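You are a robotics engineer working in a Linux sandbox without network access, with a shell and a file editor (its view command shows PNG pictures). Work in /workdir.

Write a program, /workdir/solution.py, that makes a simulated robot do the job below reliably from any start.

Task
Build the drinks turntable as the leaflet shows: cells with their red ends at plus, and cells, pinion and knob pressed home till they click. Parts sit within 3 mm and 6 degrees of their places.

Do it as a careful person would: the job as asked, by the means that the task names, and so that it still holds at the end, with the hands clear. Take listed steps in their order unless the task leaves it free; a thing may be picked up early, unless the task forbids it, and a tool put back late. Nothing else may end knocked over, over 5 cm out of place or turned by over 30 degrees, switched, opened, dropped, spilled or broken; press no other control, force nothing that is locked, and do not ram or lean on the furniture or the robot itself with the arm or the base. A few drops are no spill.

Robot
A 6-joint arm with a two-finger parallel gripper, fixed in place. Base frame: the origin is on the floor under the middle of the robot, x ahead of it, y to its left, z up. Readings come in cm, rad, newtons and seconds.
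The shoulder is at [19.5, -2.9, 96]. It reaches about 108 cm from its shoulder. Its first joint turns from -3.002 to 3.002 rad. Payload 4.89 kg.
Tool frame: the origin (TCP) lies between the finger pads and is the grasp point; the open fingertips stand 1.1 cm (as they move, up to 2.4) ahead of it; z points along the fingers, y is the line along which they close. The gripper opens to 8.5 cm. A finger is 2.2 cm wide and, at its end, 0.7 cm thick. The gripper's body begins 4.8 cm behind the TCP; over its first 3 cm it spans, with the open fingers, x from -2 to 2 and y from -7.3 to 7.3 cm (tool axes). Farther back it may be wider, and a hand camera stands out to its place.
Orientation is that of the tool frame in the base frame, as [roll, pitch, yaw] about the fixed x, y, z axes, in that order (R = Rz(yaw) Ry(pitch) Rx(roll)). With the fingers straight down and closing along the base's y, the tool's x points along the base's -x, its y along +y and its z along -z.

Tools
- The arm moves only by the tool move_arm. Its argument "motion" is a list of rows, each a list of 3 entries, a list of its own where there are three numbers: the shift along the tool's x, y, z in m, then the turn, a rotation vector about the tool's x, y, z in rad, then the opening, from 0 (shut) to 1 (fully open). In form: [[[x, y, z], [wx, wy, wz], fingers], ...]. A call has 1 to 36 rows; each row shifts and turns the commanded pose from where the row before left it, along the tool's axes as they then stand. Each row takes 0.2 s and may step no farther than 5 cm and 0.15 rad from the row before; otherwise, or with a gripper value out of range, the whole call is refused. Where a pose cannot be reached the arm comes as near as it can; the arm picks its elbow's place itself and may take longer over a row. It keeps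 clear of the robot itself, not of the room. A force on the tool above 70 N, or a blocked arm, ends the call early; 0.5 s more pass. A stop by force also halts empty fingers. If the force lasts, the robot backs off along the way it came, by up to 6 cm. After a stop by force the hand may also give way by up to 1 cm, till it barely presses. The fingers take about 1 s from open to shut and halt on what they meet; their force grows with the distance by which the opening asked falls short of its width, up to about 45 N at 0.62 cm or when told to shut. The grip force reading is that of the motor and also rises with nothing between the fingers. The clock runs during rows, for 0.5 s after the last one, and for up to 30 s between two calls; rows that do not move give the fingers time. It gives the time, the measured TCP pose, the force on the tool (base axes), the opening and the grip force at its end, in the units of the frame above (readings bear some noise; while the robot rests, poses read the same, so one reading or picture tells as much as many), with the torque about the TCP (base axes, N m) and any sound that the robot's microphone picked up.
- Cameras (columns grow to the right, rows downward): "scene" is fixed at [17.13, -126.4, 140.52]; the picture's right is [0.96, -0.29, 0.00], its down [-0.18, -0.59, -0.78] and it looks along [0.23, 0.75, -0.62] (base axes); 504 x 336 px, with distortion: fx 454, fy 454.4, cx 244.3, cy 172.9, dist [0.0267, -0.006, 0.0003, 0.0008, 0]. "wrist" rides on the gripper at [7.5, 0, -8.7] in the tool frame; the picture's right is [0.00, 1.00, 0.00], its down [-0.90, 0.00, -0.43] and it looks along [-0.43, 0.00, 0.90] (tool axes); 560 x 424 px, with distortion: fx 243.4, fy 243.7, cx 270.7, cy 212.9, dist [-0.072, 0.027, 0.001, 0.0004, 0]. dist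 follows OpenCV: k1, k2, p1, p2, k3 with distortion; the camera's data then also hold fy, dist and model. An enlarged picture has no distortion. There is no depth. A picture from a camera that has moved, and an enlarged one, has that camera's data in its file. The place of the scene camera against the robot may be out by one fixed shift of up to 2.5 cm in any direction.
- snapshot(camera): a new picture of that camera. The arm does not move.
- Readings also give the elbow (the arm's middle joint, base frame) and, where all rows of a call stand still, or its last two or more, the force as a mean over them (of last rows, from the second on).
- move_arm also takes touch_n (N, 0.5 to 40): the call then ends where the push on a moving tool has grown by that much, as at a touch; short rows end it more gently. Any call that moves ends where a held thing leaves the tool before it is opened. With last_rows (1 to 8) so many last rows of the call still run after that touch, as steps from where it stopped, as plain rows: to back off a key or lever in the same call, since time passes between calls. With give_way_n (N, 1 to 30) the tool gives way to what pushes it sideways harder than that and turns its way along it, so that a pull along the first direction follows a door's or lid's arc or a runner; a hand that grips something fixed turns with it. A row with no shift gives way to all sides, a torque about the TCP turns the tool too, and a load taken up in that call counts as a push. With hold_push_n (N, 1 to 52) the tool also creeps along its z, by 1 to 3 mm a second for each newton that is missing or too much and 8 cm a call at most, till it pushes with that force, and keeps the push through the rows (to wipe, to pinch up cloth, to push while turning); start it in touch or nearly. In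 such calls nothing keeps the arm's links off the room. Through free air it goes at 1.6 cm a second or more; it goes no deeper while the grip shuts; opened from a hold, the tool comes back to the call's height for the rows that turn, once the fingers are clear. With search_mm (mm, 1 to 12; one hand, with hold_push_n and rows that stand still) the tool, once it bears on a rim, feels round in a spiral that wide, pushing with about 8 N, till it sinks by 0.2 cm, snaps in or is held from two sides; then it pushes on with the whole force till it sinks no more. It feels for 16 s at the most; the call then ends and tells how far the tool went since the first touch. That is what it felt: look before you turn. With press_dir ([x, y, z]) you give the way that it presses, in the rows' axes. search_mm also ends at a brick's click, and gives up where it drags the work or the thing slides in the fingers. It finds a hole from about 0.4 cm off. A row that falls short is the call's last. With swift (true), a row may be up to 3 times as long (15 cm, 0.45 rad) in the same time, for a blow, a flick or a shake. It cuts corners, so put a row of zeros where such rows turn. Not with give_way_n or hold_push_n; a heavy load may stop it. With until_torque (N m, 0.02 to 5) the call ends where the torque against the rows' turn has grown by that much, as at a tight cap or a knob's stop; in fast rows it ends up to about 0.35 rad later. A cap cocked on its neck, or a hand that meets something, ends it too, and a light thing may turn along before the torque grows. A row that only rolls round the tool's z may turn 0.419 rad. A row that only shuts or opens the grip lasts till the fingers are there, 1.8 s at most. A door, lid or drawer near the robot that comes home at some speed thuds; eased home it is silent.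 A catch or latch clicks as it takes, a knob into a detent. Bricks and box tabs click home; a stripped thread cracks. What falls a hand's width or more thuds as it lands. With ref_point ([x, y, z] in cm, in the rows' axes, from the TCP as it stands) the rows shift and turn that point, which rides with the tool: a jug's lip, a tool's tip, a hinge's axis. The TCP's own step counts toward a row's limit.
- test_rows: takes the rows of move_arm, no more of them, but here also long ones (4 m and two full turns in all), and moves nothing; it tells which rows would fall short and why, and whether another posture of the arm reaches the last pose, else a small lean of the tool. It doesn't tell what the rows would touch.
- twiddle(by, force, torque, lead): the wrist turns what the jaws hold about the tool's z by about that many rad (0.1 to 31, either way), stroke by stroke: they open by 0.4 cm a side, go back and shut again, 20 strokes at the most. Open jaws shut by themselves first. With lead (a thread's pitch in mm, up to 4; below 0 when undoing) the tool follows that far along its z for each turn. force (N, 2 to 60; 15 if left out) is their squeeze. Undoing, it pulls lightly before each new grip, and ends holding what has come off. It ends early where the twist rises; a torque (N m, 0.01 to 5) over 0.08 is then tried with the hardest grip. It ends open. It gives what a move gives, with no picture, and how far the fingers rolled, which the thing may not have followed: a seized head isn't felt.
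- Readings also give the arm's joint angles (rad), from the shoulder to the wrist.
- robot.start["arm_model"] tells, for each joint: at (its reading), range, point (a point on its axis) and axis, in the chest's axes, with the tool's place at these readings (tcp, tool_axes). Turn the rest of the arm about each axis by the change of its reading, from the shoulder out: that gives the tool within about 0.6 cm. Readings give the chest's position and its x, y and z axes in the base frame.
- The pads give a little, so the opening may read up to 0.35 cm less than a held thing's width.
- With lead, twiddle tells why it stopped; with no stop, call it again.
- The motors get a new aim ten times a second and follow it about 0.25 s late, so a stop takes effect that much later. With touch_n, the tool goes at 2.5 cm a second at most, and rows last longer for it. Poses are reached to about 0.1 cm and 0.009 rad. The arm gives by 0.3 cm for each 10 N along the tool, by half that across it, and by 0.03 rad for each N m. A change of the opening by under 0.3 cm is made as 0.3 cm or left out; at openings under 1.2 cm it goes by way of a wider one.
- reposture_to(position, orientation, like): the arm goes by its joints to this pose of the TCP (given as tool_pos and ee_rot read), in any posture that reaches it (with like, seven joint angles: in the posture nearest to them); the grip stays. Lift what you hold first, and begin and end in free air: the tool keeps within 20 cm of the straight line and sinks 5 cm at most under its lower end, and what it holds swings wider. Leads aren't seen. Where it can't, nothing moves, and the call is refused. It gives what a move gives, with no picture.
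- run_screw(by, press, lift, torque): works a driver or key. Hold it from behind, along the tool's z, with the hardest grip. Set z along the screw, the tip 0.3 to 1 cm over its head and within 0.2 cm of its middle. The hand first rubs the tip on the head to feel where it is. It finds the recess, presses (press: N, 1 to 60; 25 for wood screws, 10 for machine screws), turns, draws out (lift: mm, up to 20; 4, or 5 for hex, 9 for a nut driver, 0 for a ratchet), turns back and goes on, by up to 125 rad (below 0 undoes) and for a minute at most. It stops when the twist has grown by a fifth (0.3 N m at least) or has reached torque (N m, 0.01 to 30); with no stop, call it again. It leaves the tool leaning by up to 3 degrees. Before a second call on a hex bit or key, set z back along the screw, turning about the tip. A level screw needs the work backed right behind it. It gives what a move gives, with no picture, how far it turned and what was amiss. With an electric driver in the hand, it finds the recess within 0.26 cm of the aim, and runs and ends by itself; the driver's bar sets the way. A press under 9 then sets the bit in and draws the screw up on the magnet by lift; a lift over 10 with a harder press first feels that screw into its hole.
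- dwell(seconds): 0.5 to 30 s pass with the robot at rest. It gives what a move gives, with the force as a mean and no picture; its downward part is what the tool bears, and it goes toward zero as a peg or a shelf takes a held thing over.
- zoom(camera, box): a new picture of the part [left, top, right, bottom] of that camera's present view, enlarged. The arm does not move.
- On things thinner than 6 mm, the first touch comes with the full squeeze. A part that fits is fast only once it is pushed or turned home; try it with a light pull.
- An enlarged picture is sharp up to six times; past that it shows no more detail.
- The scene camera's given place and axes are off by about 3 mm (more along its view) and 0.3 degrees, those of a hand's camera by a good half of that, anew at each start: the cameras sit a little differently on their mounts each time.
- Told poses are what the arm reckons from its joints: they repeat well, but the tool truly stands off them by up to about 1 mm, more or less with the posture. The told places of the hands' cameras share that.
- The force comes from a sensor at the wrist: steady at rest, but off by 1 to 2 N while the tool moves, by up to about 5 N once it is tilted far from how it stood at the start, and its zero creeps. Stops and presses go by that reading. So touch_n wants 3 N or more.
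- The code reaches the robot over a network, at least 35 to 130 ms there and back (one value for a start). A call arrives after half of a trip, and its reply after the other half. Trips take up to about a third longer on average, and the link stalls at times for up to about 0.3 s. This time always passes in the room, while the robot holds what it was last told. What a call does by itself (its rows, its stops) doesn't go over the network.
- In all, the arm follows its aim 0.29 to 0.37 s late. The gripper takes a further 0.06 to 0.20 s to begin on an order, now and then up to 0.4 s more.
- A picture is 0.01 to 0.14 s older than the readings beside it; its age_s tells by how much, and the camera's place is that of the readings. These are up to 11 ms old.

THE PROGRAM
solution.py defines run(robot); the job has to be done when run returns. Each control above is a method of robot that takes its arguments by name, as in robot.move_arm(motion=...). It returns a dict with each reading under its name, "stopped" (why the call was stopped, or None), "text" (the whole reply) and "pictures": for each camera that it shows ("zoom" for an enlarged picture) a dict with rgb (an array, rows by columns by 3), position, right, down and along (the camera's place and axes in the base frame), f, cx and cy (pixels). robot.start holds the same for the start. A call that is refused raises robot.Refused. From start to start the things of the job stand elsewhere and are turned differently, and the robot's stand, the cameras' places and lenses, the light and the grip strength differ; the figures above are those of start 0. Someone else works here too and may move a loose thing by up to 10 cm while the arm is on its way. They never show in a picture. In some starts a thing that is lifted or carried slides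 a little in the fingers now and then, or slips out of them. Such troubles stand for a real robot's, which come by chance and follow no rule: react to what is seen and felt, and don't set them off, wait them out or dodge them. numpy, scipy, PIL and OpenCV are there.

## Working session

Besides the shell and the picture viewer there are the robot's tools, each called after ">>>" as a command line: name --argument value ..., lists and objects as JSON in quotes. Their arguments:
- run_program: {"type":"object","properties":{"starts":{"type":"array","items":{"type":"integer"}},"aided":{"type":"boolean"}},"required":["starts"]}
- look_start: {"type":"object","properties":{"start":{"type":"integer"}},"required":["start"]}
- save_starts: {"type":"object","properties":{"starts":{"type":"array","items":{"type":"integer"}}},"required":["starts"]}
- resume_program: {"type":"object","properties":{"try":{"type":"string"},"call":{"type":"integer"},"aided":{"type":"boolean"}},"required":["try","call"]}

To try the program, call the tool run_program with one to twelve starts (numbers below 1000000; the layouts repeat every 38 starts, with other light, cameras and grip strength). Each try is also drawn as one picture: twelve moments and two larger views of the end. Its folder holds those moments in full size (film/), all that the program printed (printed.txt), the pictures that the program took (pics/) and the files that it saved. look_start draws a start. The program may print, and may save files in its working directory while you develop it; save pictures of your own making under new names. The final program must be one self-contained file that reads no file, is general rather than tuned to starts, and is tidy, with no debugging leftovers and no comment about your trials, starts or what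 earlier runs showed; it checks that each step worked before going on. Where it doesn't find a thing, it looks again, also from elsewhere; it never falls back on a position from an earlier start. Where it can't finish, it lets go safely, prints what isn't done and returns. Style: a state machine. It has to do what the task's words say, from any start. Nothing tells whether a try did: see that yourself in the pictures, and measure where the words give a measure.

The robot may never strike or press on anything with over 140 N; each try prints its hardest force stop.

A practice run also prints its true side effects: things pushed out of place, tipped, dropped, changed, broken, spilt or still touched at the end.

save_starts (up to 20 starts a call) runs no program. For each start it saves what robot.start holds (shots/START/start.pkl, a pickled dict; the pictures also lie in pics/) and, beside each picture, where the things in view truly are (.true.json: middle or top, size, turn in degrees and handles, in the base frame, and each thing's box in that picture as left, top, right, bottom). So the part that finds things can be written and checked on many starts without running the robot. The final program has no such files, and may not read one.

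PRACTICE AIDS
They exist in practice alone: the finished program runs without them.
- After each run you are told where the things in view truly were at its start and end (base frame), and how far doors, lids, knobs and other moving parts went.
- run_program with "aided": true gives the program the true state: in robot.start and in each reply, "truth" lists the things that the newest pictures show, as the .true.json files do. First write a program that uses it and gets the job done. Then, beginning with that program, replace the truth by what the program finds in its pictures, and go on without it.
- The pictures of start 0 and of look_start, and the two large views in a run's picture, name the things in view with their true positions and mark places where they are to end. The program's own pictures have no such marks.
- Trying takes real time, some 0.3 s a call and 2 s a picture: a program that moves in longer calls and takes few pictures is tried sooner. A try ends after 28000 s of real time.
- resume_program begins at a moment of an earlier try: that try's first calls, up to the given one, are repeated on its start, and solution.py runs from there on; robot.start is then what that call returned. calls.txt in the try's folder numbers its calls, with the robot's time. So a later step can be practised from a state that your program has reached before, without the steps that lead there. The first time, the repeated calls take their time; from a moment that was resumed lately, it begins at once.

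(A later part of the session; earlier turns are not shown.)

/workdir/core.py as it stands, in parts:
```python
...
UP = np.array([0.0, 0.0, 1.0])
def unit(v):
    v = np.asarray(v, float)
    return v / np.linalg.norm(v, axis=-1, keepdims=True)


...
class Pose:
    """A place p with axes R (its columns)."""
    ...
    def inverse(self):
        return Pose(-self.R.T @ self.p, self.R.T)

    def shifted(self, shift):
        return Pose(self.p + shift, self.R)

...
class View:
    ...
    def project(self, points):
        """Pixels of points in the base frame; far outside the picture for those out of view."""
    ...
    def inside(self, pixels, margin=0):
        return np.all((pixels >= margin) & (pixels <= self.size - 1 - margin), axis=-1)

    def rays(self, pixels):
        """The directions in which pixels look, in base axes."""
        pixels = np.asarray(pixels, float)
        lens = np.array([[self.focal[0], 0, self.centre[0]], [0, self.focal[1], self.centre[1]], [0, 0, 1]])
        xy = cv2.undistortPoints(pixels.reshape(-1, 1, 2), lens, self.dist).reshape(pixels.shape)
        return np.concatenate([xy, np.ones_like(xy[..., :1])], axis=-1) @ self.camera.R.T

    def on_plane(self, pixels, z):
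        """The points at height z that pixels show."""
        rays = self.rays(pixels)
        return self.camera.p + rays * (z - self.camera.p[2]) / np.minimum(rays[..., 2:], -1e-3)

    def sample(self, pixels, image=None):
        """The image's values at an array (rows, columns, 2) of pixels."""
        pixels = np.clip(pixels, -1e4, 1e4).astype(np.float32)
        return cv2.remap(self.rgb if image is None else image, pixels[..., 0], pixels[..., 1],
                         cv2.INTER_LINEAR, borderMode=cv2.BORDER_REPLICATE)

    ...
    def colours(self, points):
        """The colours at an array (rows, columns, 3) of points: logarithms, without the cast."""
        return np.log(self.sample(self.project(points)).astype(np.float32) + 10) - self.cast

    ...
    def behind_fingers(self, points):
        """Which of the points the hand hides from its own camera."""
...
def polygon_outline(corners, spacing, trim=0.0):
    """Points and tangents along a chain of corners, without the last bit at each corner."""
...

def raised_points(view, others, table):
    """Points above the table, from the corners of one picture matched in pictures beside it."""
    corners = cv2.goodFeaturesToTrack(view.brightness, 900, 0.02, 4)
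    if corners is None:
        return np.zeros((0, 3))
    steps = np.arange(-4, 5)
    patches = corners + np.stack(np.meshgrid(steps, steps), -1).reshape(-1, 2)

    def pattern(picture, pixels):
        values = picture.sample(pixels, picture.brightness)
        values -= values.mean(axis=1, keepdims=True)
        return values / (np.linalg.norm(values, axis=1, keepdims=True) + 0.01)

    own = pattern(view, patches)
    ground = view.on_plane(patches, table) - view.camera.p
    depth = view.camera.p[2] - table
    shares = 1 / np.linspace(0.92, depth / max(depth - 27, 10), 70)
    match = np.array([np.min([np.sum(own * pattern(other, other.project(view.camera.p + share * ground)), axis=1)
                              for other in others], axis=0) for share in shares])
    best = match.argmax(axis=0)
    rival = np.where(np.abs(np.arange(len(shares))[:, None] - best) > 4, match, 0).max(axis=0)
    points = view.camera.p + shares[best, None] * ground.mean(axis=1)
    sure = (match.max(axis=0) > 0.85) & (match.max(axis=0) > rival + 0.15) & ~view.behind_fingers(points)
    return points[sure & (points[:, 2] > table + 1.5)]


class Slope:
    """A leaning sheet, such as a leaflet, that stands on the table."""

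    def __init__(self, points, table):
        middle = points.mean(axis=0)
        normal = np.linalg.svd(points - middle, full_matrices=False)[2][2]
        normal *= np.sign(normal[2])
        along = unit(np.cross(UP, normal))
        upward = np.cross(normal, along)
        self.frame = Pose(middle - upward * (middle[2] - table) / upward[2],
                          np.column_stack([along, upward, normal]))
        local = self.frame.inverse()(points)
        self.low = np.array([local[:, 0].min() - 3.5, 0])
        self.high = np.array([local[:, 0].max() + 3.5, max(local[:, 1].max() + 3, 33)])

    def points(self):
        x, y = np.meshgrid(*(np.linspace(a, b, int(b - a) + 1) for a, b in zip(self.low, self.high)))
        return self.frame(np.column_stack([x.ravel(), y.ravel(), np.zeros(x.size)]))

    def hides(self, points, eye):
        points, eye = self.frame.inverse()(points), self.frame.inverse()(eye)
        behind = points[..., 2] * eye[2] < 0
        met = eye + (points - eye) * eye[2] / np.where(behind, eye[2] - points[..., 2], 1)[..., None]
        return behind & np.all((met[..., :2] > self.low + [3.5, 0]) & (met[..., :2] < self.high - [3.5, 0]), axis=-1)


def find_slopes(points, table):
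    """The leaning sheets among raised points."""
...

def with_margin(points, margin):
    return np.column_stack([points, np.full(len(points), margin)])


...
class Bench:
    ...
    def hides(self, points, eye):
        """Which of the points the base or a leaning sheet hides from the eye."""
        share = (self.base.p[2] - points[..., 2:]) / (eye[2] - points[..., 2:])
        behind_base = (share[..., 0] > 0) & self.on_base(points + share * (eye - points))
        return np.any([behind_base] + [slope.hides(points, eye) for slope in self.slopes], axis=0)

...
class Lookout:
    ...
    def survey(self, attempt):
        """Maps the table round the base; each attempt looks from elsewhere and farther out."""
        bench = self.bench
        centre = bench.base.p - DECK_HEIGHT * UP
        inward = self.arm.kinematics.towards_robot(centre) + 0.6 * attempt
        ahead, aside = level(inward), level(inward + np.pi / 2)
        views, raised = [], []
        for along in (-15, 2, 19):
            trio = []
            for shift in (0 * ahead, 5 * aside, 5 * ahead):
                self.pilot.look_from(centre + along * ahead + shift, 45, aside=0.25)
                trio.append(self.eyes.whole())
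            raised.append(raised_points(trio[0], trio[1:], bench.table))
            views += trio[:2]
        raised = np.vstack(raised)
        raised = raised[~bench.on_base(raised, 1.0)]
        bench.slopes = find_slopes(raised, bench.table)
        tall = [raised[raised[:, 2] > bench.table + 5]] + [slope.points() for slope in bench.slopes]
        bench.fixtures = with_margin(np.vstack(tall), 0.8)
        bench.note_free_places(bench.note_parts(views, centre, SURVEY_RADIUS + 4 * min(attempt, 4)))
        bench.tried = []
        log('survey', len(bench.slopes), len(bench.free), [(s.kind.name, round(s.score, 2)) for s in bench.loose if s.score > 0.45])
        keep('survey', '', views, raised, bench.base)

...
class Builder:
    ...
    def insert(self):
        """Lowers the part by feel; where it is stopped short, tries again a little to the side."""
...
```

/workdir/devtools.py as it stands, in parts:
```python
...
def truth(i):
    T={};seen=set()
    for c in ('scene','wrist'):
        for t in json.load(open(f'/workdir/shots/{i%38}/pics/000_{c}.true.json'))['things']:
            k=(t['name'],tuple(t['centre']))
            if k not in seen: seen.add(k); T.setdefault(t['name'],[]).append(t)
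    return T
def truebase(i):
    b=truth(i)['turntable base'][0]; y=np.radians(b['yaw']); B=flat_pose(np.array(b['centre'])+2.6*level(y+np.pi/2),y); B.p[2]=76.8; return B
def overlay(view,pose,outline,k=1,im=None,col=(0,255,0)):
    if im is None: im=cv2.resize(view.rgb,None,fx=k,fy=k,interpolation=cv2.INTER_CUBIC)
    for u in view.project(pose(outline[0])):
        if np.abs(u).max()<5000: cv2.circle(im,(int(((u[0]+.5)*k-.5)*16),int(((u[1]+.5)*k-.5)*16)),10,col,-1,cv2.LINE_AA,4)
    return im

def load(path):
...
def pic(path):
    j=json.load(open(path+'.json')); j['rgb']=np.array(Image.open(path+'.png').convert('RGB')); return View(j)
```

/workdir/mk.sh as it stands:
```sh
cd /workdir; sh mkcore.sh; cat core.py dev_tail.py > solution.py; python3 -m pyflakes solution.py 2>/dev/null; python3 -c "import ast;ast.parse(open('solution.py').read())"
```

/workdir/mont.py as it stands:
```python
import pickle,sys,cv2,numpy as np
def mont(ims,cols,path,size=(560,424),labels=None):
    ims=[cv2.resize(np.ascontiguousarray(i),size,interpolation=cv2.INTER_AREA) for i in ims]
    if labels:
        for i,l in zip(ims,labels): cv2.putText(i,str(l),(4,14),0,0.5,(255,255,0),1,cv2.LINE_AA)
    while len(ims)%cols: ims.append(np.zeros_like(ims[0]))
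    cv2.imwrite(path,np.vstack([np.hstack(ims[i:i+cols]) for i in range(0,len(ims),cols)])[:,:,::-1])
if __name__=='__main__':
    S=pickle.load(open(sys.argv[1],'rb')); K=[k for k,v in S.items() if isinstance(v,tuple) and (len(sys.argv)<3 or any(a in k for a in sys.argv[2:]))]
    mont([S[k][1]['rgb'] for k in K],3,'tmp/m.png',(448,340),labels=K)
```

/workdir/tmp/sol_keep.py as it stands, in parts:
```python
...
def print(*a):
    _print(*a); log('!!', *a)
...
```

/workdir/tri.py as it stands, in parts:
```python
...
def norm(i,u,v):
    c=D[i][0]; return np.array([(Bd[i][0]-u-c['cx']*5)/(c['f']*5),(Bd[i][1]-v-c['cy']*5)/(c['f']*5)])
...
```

View /workdir/tmp/a.png

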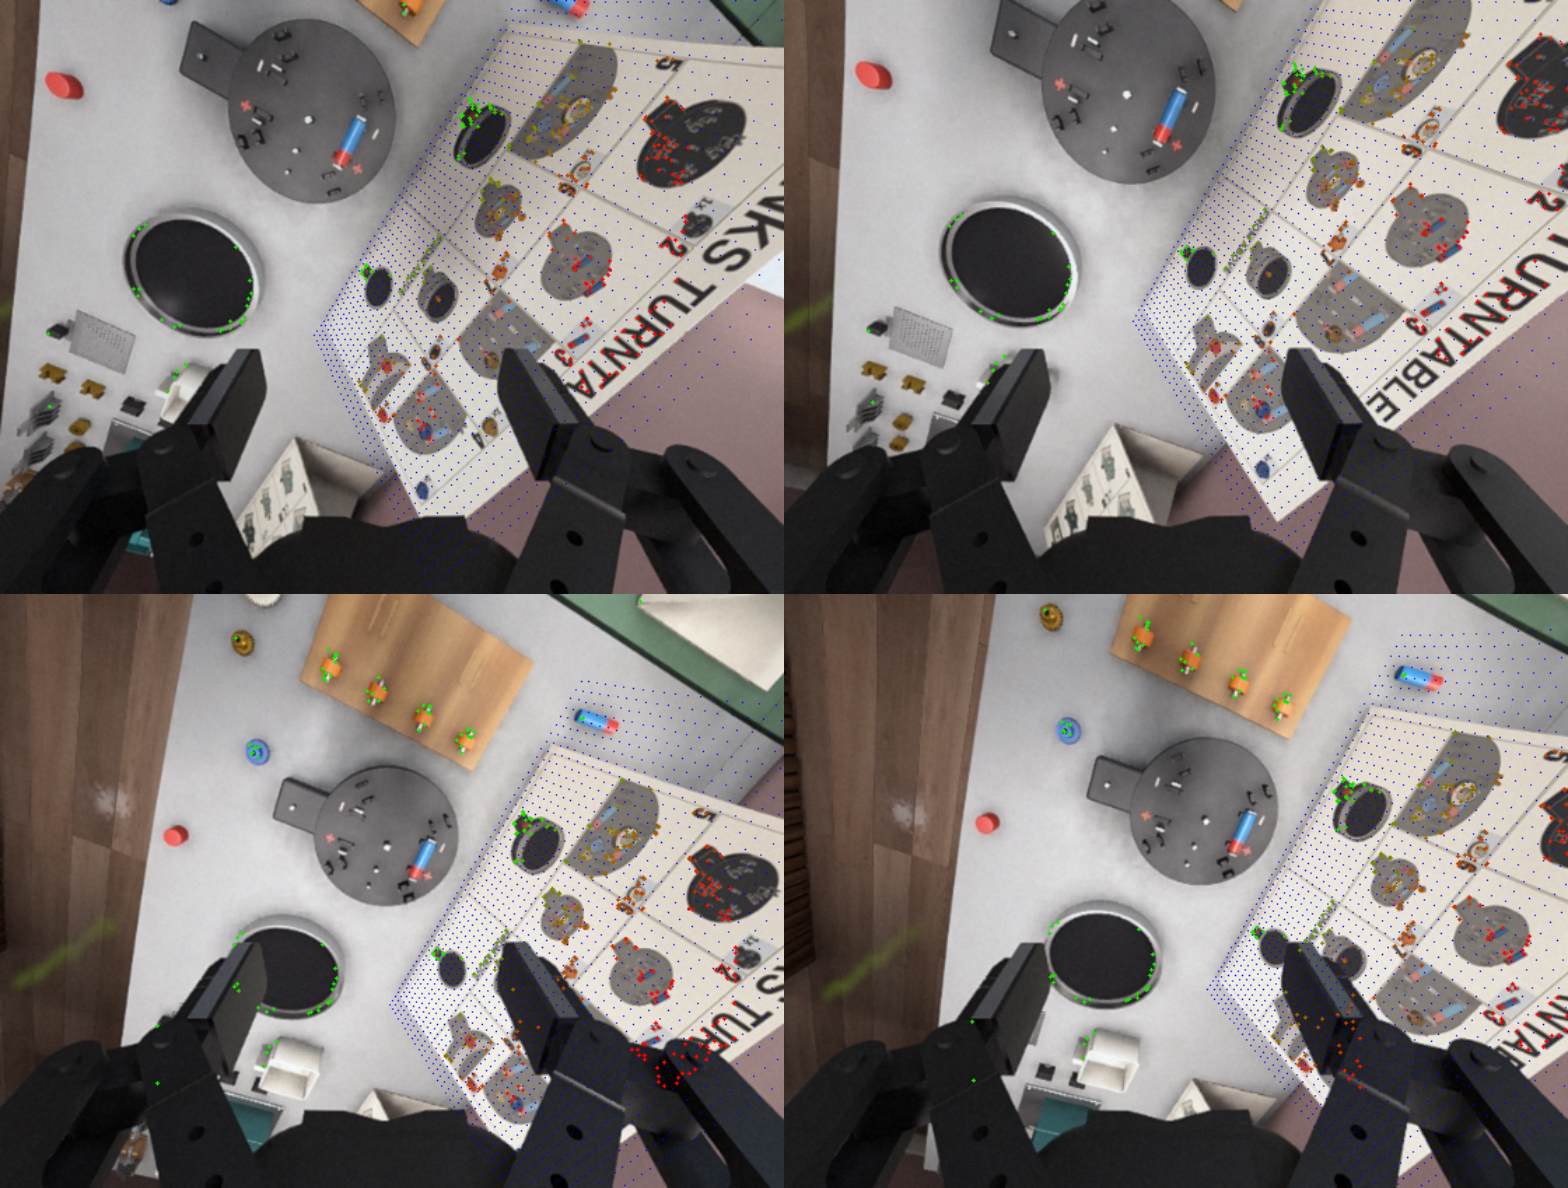

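```bash
cd /workdir && cp -r src src_v2 && python3 - <<'E'
import re
p='src/h_room.py'; s=open(p).read()
a=s.index('class Slope:'); b=s.index('def with_margin')
s=s[:a]+'''class Leaflet:
    """An A3 sheet that leans on a stand, from points on it and from views that show its sides.

    Its frame: the origin is the middle of its foot, y runs up the sheet and z faces the reader.
    """

    HALF_WIDTH, LENGTH = 21.0, 31.5

    def __init__(self, points, table, views):
        middle = points.mean(axis=0)
        normal = np.linalg.svd(points - middle, full_matrices=False)[2][2]
        normal *= np.sign(normal[2])
        along = unit(np.cross(UP, normal))
        upward = np.cross(normal, along)
        self.frame = Pose(middle - upward * (middle[2] - table) / upward[2],
                          np.column_stack([along, upward, normal]))
        first, last = np.quantile(self.frame.inverse()(points)[:, 0], [0.03, 0.97])
        low, high = sorted([first + self.HALF_WIDTH, last - self.HALF_WIDTH])
        shifts = np.arange(low - 0.5, high + 0.6, 0.25)
        scores = sum(self.edge_scores(shifts + side * self.HALF_WIDTH, views) for side in (1, -1))
        self.frame = self.frame.shifted(shifts[scores.argmax()] * along)

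    def edge_scores(self, places, views):
        """For each place along the foot, how clearly the views show an edge that runs up from it."""
        x, y = np.meshgrid(places, np.arange(1, self.LENGTH - 2), indexing='ij')
        lines = self.frame(np.stack([x, y, 0 * x], -1))
        total, count = 0, 20
        for view in views:
            left, right = (np.median([view.colours(lines + side * k * self.frame.R[:, 0]) for k in (0.3, 0.6, 0.9)],
                                     axis=0) for side in (1, -1))
            shown = view.inside(view.project(lines), 8) & ~view.behind_fingers(lines)
            total += np.sum(shown * np.minimum(np.linalg.norm(left - right, axis=2) / 0.25, 1), axis=1)
            count += shown.sum(axis=1)
        return total / count

    def points(self):
        """Points on the sheet and on the sides of its stand."""
        x, y = np.meshgrid(np.arange(-self.HALF_WIDTH, self.HALF_WIDTH + 0.5), np.arange(0.5, self.LENGTH + 0.5))
        sheet = self.frame(np.stack([x, y, 0 * x], -1))
        sides = sheet[:, [0, -1]].reshape(-1, 3)
        below = np.vstack([sides - drop * UP for drop in np.arange(1.5, self.LENGTH, 1.5)])
        return np.vstack([sheet.reshape(-1, 3), below[below[:, 2] > self.frame.p[2]]])

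    def hides(self, points, eye):
        points, eye = self.frame.inverse()(points), self.frame.inverse()(eye)
        behind = points[..., 2] * eye[2] < 0
        met = eye + (points - eye) * eye[2] / np.where(behind, eye[2] - points[..., 2], 1)[..., None]
        return behind & (np.abs(met[..., 0]) < self.HALF_WIDTH) & (0 < met[..., 1]) & (met[..., 1] < self.LENGTH)


def find_leaflets(points, table, views):
    """The leaning sheets among raised points."""
    chance = np.random.default_rng(0)
    points, leaflets = points[points[:, 2] > table + 3.5], []
    while len(points) >= 30:
        a, b, c = points[chance.integers(len(points), size=(3, 400))]
        normals = np.cross(b - a, c - a)
        normals /= np.linalg.norm(normals, axis=1, keepdims=True) + 1e-9
        on = np.abs(normals @ points.T - np.sum(normals * a, axis=1, keepdims=True)) < 0.6
        on = max(on * ((np.abs(normals[:, 2:]) > 0.2) & (np.abs(normals[:, 2:]) < 0.85)), key=np.sum)
        if on.sum() < 30:
            break
        near = np.linalg.norm(points[on, None] - points[on], axis=2) < 12
        groups = connected_components(near, directed=False)[1]
        sheet = points[on][groups == np.bincount(groups).argmax()]
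        if len(sheet) >= 30:
            leaflets.append(Leaflet(sheet, table, views))
        points = points[~on]
    return leaflets


'''+s[b:]
open(p,'w').write(s)
for p in ('src/j_bench.py','src/l_lookout.py'):
    s=open(p).read()
    s=s.replace('find_slopes(raised, bench.table)','find_leaflets(raised, bench.table, views)').replace('slopes','leaflets').replace('slope.','leaflet.').replace('for slope in','for leaflet in').replace('a leaning sheet','a leaflet')
    open(p,'w').write(s)
E
sh mk.sh; cat > t_leaf.py <<'E'
import sys,glob,time; sys.path.insert(0,'/workdir')
import core; core.log=core.keep=lambda *a:None
from devtools import *
ims=[]
for d in sorted(glob.glob('runs/02[34]_*')):
    first=True
    for k in load(d+'/save.pkl'):
        if k[0]!='survey': continue
        B=k[4]; L=find_leaflets(k[3],B.p[2]-2.8,k[2])
        print(d,[(B.inverse()(l.frame.p).round(1)[:2].tolist() if 0 else l.frame.p.round(1)[:2].tolist(),round(np.degrees(l.frame.heading),1),l.frame.axis[2].round(2)) for l in L])
        if first:
            v=k[2][2]; im=v.rgb.copy()
            for l in L:
                o=polygon_outline([[-21,0,0],[21,0,0],[21,31.5,0],[-21,31.5,0],[-21,0,0]],0.7)
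                overlay(v,l.frame,o,im=im,col=(0,0,255))
            ims.append(cv2.resize(im,(420,318),interpolation=cv2.INTER_AREA)); first=False
while len(ims)%4: ims.append(0*ims[0])
Image.fromarray(np.vstack([np.hstack(ims[i:i+4]) for i in range(0,len(ims),4)])).save('tmp/a.png')
E
python3 t_leaf.py 2>&1 | sed 's/np.float64//g'
```

```text
runs/023_start13 [([66.8, -66.1], (-89.5), (0.49))]
runs/023_start14 [([66.0, -65.0], (-88.7), (0.5))]
runs/023_start6 [([67.4, -70.5], (-88.9), (0.49))]
runs/023_start7 [([65.1, -80.1], (-89.0), (0.49))]
runs/024_start16 [([64.5, -75.3], (-76.7), (0.48))]
runs/024_start18 [([61.3, -75.1], (-89.2), (0.5))]
runs/024_start19 [([61.8, -69.2], (-90.3), (0.5))]
runs/024_start20 [([71.7, -62.6], (-91.4), (0.51))]
runs/024_start21 [([56.7, 85.0], (9.7), (0.49))]
runs/024_start21 [([56.8, 84.8], (10.1), (0.49))]
runs/024_start21 [([56.9, 84.8], (9.9), (0.5))]
runs/024_start21 [([56.7, 84.8], (9.8), (0.5))]
runs/024_start21 [([56.7, 85.0], (9.6), (0.49))]
runs/024_start21 [([56.8, 84.6], (9.9), (0.51))]
runs/024_start22 [([63.8, -75.9], (-79.1), (0.49))]
runs/024_start22 [([63.6, -75.3], (-79.2), (0.5))]
runs/024_start22 [([63.6, -75.6], (-79.2), (0.5))]
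runs/024_start23 [([61.0, 74.7], (9.3), (0.49))]
runs/024_start24 [([61.9, -62.3], (-89.6), (0.5))]
runs/024_start24 [([62.0, -62.5], (-89.4), (0.5))]
runs/024_start24 [([62.3, -62.7], (-89.5), (0.49))]
runs/024_start24 [([61.8, -62.5], (-89.9), (0.5))]
runs/024_start24 [([61.7, -62.0], (-90.5), (0.51))]
runs/024_start24 [([62.1, -62.7], (-90.2), (0.5))]
runs/024_start24 [([62.0, -62.6], (-89.7), (0.5))]
runs/024_start24 [([62.1, -62.9], (-89.7), (0.5))]
runs/024_start25 [([66.4, 73.2], (5.4), (0.49))]
```

View /workdir/tmp/a.png

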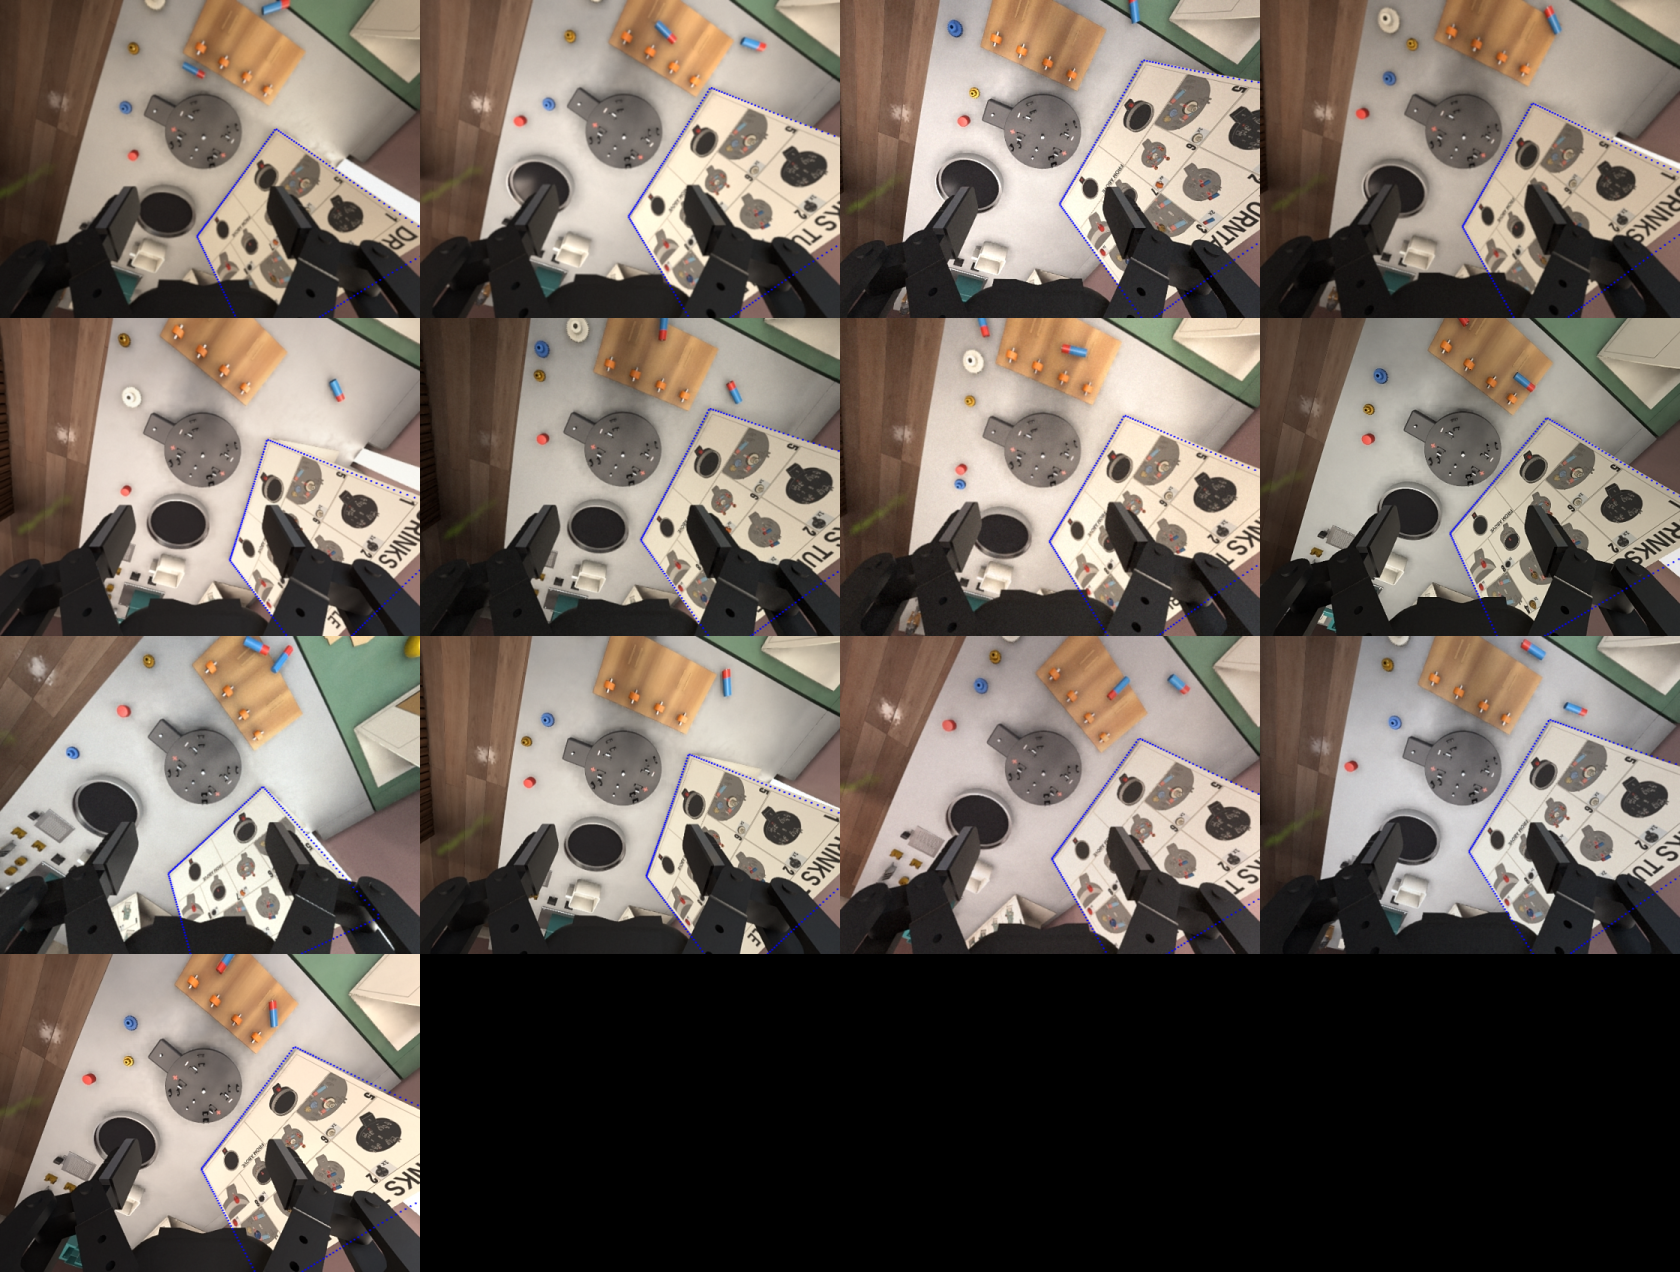

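```bash
cd /workdir && cat > tmp/vn.py <<'E'
import sys,glob,time; sys.path.insert(0,'/workdir')
import core; core.log=core.keep=lambda *a:None
from devtools import *
ims=[]
for d in ('runs/023_start6','runs/023_start14','runs/024_start21','runs/024_start23','runs/024_start19','runs/024_start25'):
    k=[k for k in load(d+'/save.pkl') if k[0]=='survey'][0]
    v=k[2][4]; im=v.rgb.copy()
    for p in k[3]:
        z=p[2]-74
        if z>5: cv2.circle(im,tuple(int(x) for x in v.project(p)),2,(255,0,int(min(255,z*10))),-1)
    ims.append(im)
Image.fromarray(np.vstack([np.hstack(ims[i:i+3]) for i in range(0,len(ims),3)])).save('tmp/a.png')
E
python3 tmp/vn.py; python3 - <<'E'
import sys; sys.path.insert(0,'/workdir')
from devtools import *
for i in range(0,38):
    T=truth(i); B=truebase(i)
    print(i,B.p[:2].round(0),round(np.degrees(B.heading)),[(np.round(t['centre'][:2]).tolist(),round(t['yaw'])) for n in T if 'cell' in n for t in T[n]])
print(list(truth(6)))
E
```

```text
0 [ 53. -59.] -87 [([41.0, -38.0], 175), ([50.0, -36.0], 4)]
1 [ 47. -69.] -95 [([47.0, -44.0], -83), ([56.0, -43.0], -178)]
2 [ 47. -58.] 86 [([43.0, -36.0], 15), ([62.0, -38.0], -180)]
3 [ 45. -58.] -88 [([40.0, -29.0], -12), ([45.0, -39.0], -156)]
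4 [ 35. -67.] 179 [([52.0, -52.0], -106), ([52.0, -80.0], -90)]
5 [ 65. -41.] -92 [([44.0, -22.0], 104), ([62.0, -15.0], -149)]
6 [ 54. -73.] -90 [([34.0, -47.0], 53), ([60.0, -43.0], 134)]
7 [ 53. -72.] -96 [([51.0, -41.0], -13), ([59.0, -44.0], 151)]
8 [ 59. -61.] -85 [([57.0, -39.0], 12), ([58.0, -26.0], 5)]
9 [81. -3.] -145 [([55.0, 19.0], -67), ([62.0, 22.0], -102)]
10 [ 55. -58.] -84 [([39.0, -29.0], -127), ([54.0, -35.0], 76)]
11 [ 52. -60.] -87 [([36.0, -37.0], -8), ([52.0, -30.0], -96)]
12 [69. 13.] 133 [([52.0, 28.0], -65), ([60.0, 39.0], -126)]
13 [ 52. -54.] -90 [([43.0, -43.0], 2), ([51.0, -26.0], 46)]
14 [ 53. -62.] -100 [([51.0, -40.0], -11), ([68.0, -33.0], 13)]
15 [ 49. -53.] -91 [([42.0, -27.0], 81), ([50.0, -29.0], -77)]
16 [ 46. -63.] -97 [([38.0, -34.0], -164), ([68.0, -39.0], -28)]
17 [66. 57.] -2 [([38.0, 49.0], 110), ([41.0, 74.0], 133)]
18 [ 46. -70.] -99 [([45.0, -44.0], -72), ([64.0, -49.0], 149)]
19 [ 48. -63.] -92 [([27.0, -44.0], -55), ([45.0, -42.0], -167)]
20 [ 60. -59.] -88 [([45.0, -36.0], -17), ([63.0, -39.0], 0)]
21 [45. 68.] 9 [([21.0, 55.0], 121), ([18.0, 60.0], -166)]
22 [ 46. -64.] -90 [([40.0, -37.0], 176), ([59.0, -39.0], 129)]
23 [60. 58.] -1 [([37.0, 60.0], -6), ([28.0, 69.0], 97)]
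24 [ 49. -60.] -88 [([51.0, -32.0], 180), ([66.0, -37.0], 9)]
25 [65. 60.] -5 [([42.0, 49.0], -1), ([44.0, 62.0], -130)]
26 [ 50. -66.] -90 [([40.0, -42.0], -156), ([47.0, -43.0], -107)]
27 [ 59. -62.] -77 [([53.0, -39.0], 33), ([72.0, -45.0], -90)]
28 [ 57. -58.] -95 [([40.0, -40.0], -52), ([59.0, -34.0], -152)]
29 [ 58. -54.] -86 [([39.0, -45.0], -68), ([55.0, -32.0], -11)]
30 [ 52. -59.] -94 [([40.0, -38.0], -114), ([60.0, -34.0], 94)]
31 [ 60. -59.] -85 [([47.0, -36.0], 46), ([55.0, -32.0], 94)]
32 [ 44. -54.] -90 [([41.0, -30.0], 100), ([58.0, -26.0], 178)]
33 [ 45. -69.] -88 [([51.0, -45.0], 138), ([58.0, -66.0], -71)]
34 [ 61. -60.] -89 [([50.0, -32.0], -135), ([65.0, -30.0], -102)]
35 [52. 59.] -6 [([30.0, 43.0], 54), ([28.0, 68.0], 87)]
36 [ 48. -70.] -90 [([45.0, -48.0], 159), ([58.0, -48.0], -162)]
37 [ 46. -70.] 163 [([39.0, -38.0], -2), ([46.0, -38.0], 15)]
['turntable base', 'large gear', 'blue gear', 'orange roller', 'turntable platter', 'brass pinion', 'speed knob', 'battery cell', 'leaflet', 'yellow tin', 'purple flask', 'carton right side']
```

View /workdir/tmp/a.png

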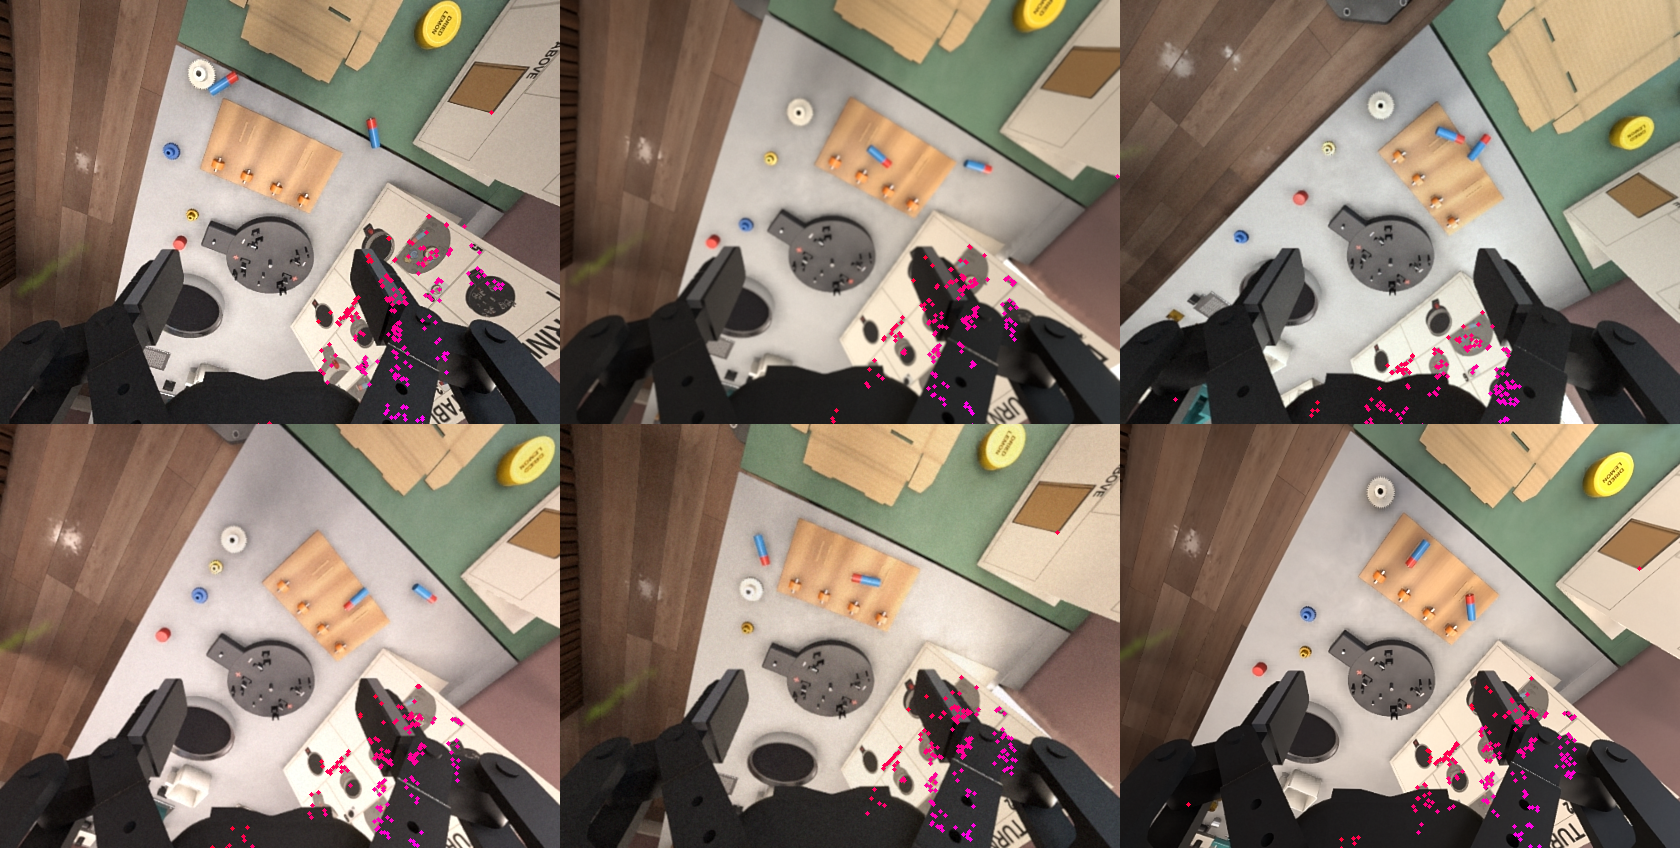

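```bash
cd /workdir && python3 - <<'E'
import sys; sys.path.insert(0,'/workdir')
from devtools import *
for i in (6,14,24,34):
    T=truth(i)
    for n in T:
        if n in('leaflet','yellow tin','purple flask'): print(i,[{k:v for k,v in t.items() if k!='box'} for t in T[n]])
E
ls runs/023_start14/pics | grep wrist.png | head -14 | tr '\n' ' '; cat runs/023_start14/pics/021_wrist.json | head -c 600
```

```text
6 [{'name': 'leaflet', 'centre': [76.9, -20.5, 87.3], 'size': [42.0, 19.3, 26.5], 'yaw': -90.0, 'tilt': 0, 'foot_top_z': [74.0, 100.5]}]
6 [{'name': 'yellow tin', 'centre': [59.5, -26.5, 75.3], 'size': [5.3, 5.3, 2.6], 'yaw': -90.0, 'tilt': 0, 'foot_top_z': [74.0, 76.6]}]
6 [{'name': 'purple flask', 'centre': [59.5, -13.0, 75.3], 'size': [4.2, 8.7, 2.6], 'yaw': 0.0, 'tilt': 0, 'foot_top_z': [74.0, 76.6]}]
000_wrist.png 003_wrist.png 021_wrist.png 023_wrist.png 026_wrist.png 028_wrist.png 030_wrist.png 033_wrist.png 035_wrist.png 038_wrist.png 040_wrist.png 043_wrist.png 093_wrist.png 144_wrist.png {"position": [52.46, -61.96, 116.24], "right": [0.8921, 0.4518, 0.0026], "down": [0.3852, -0.7634, 0.5183], "along": [0.2362, -0.4615, -0.8552], "f": 243.4, "cx": 270.7, "cy": 212.9, "fy": 243.7, "dist": [-0.072, 0.027, 0.001, 0.0004, 0], "model": "radial", "age_s": 0.042}
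```

```bash
cd /workdir && python3 - <<'E'
p='src/h_room.py'; s=open(p).read()
a=s.index('def raised_points'); b=s.index('class Leaflet')
s=s[:a]+'''def edge_pixels(view, spacing):
    """Pixels on the picture's edges, one at the most to each square of the given side."""
    slope = np.hypot(cv2.Sobel(view.brightness, -1, 1, 0), cv2.Sobel(view.brightness, -1, 0, 1)) / 8
    rows, columns = np.array(slope.shape) // spacing
    squares = slope[:rows * spacing, :columns * spacing].reshape(rows, spacing, columns, spacing)
    squares = squares.transpose(0, 2, 1, 3).reshape(rows, columns, -1)
    row, column = np.nonzero(squares.max(axis=2) > 0.015)
    down, right = np.divmod(squares.argmax(axis=2)[row, column], spacing)
    pixels = np.column_stack([column * spacing + right, row * spacing + down]).astype(float)
    return pixels[~view.behind_fingers(view.camera.p + 30 * view.rays(pixels))]


def raised_points(view, others, table):
    """Points above the table, from the edges in one picture matched in pictures beside it."""
    steps = np.arange(-4, 5, 2)
    patches = edge_pixels(view, 5)[:, None] + np.stack(np.meshgrid(steps, steps), -1).reshape(-1, 2)

    def pattern(picture, pixels):
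        values = picture.sample(pixels, picture.brightness)
        values -= values.mean(axis=1, keepdims=True)
        return values / (np.linalg.norm(values, axis=1, keepdims=True) + 0.01)

    own = pattern(view, patches)
    ground = view.on_plane(patches, table) - view.camera.p
    depth = view.camera.p[2] - table
    shares = 1 / np.linspace(0.4, depth / max(depth - 27, 10), 90)
    match = np.array([np.min([np.sum(own * pattern(other, other.project(view.camera.p + share * ground)), axis=1)
                              for other in others], axis=0) for share in shares])
    best = match.argmax(axis=0)
    rival = np.where(np.abs(np.arange(len(shares))[:, None] - best) > 4, match, 0).max(axis=0)
    points = view.camera.p + shares[best, None] * ground.mean(axis=1)
    sure = (match.max(axis=0) > 0.85) & (match.max(axis=0) > rival + 0.15)
    return points[sure & (points[:, 2] > table + 1.5)]


'''+s[b:]
open(p,'w').write(s)
E
sh mk.sh; cat > t_raised.py <<'E'
import sys,glob,time; sys.path.insert(0,'/workdir')
import core; core.log=core.keep=lambda *a:None
from devtools import *
def trios(d):
    k=[k for k in load(d+'/save.pkl') if k[0]=='survey'][0]
    files=sorted(glob.glob(d+'/pics/*_wrist.png')); P=[pic(f[:-4]) for f in files[:16]]
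    first=[i for i,p in enumerate(P) if np.allclose(p.told.p,k[2][0].told.p)][0]
    out=[]
    for t in range(3):
        ref=k[2][2*t]; trio=[]
        for p in P[first+3*t:first+3*t+3]:
            p.camera=Pose(p.told.p+ref.camera.p-ref.told.p,ref.camera.R@ref.told.R.T@p.told.R); p.tool=p.camera@ref.camera.inverse()@ref.tool; p.cast=ref.cast
            trio.append(p)
        out.append(trio)
    return out,k[4]
if __name__=='__main__':
  ims=[]
  for d in ('runs/023_start6','runs/023_start14','runs/024_start21','runs/024_start23','runs/024_start19','runs/024_start25'):
    T,B=trios(d); t0=time.time()
    P=np.vstack([raised_points(t[0],t[1:],74.0) for t in T]); P=P[P[:,2]>77.5]
    L=find_leaflets(P,74.0,[v for t in T for v in t[:2]])
    print(d,len(P),round(time.time()-t0,1),[(l.frame.p.round(1)[:2].tolist(),round(np.degrees(l.frame.heading),1),l.frame.axis[2].round(2)) for l in L])
    v=T[2][0]; im=v.rgb.copy()
    for p in P:
        z=p[2]-74
        if z>5: cv2.circle(im,tuple(int(x) for x in v.project(p)),1,(255,0,int(min(255,z*10))),-1)
    top=np.full((424,560,3),255,np.uint8)
    q=lambda p:(int(280+(p[0]-B.p[0])*3.5),int(212-(p[1]-B.p[1])*3.5))
    cv2.circle(top,q(B.p),31,(0,0,0),1)
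    for l in L:
        for p in l.points()[::3]: cv2.circle(top,q(p),0,(0,200,0),-1)
    for p in P:
        z=p[2]-74
        if z>5: cv2.circle(top,q(p),1,(255,0,int(min(255,z*10))),-1)
    ims+=[im,top]
  Image.fromarray(np.vstack([np.hstack(ims[i:i+4]) for i in range(0,len(ims),4)])).resize((1792,1018)).save('tmp/a.png')
E
python3 t_raised.py 2>&1 | sed 's/np.float64//g'
```

```text
runs/023_start6 1635 8.2 [([67.2, -62.6], (-89.2), (0.5)), ([-44.6, -44.6], (-96.7), (1.0)), ([47.3, -59.2], (-127.5), (0.95)), ([68.4, -63.2], (-88.8), (0.49)), ([61.7, -74.6], (162.0), (0.7))]
runs/023_start14 1224 4.5 [([65.9, -64.6], (-89.0), (0.5)), ([30.5, -71.3], (-28.7), (0.96)), ([57.4, -46.0], (-105.4), (0.76)), ([66.3, -67.8], (141.0), (0.66)), ([67.0, -65.0], (-89.3), (0.49))]
runs/024_start21 868 4.9 [([56.5, 84.5], (9.5), (0.49)), ([47.6, 37.0], (13.1), (0.99)), ([53.5, 69.5], (-177.9), (0.82)), ([31.9, 69.5], (-30.1), (0.71)), ([41.3, 75.3], (-93.6), (0.83))]
runs/024_start23 1203 5.6 [([60.9, 74.4], (8.8), (0.51)), ([61.6, 42.0], (-46.8), (0.92)), ([58.2, 55.9], (-107.4), (0.72)), ([74.7, 51.6], (19.7), (0.9)), ([59.5, 74.3], (4.1), (0.49))]
runs/024_start19 1194 5.6 [([61.7, -69.2], (-90.3), (0.51)), ([48.3, -47.7], (-126.6), (0.94)), ([41.2, -49.8], (147.7), (0.87)), ([712.8, 2743.0], (166.9), (1.0)), ([60.9, -68.4], (-90.4), (0.51))]
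runs/024_start25 1490 4.8 [([66.5, 73.2], (5.4), (0.5)), ([66.8, 74.2], (5.6), (0.49)), ([55.9, 18.9], (-8.3), (1.0)), ([79.9, 49.9], (113.9), (0.9)), ([89.9, 25.8], (25.0), (0.99)), ([69.5, 48.4], (100.3), (0.78))]
```

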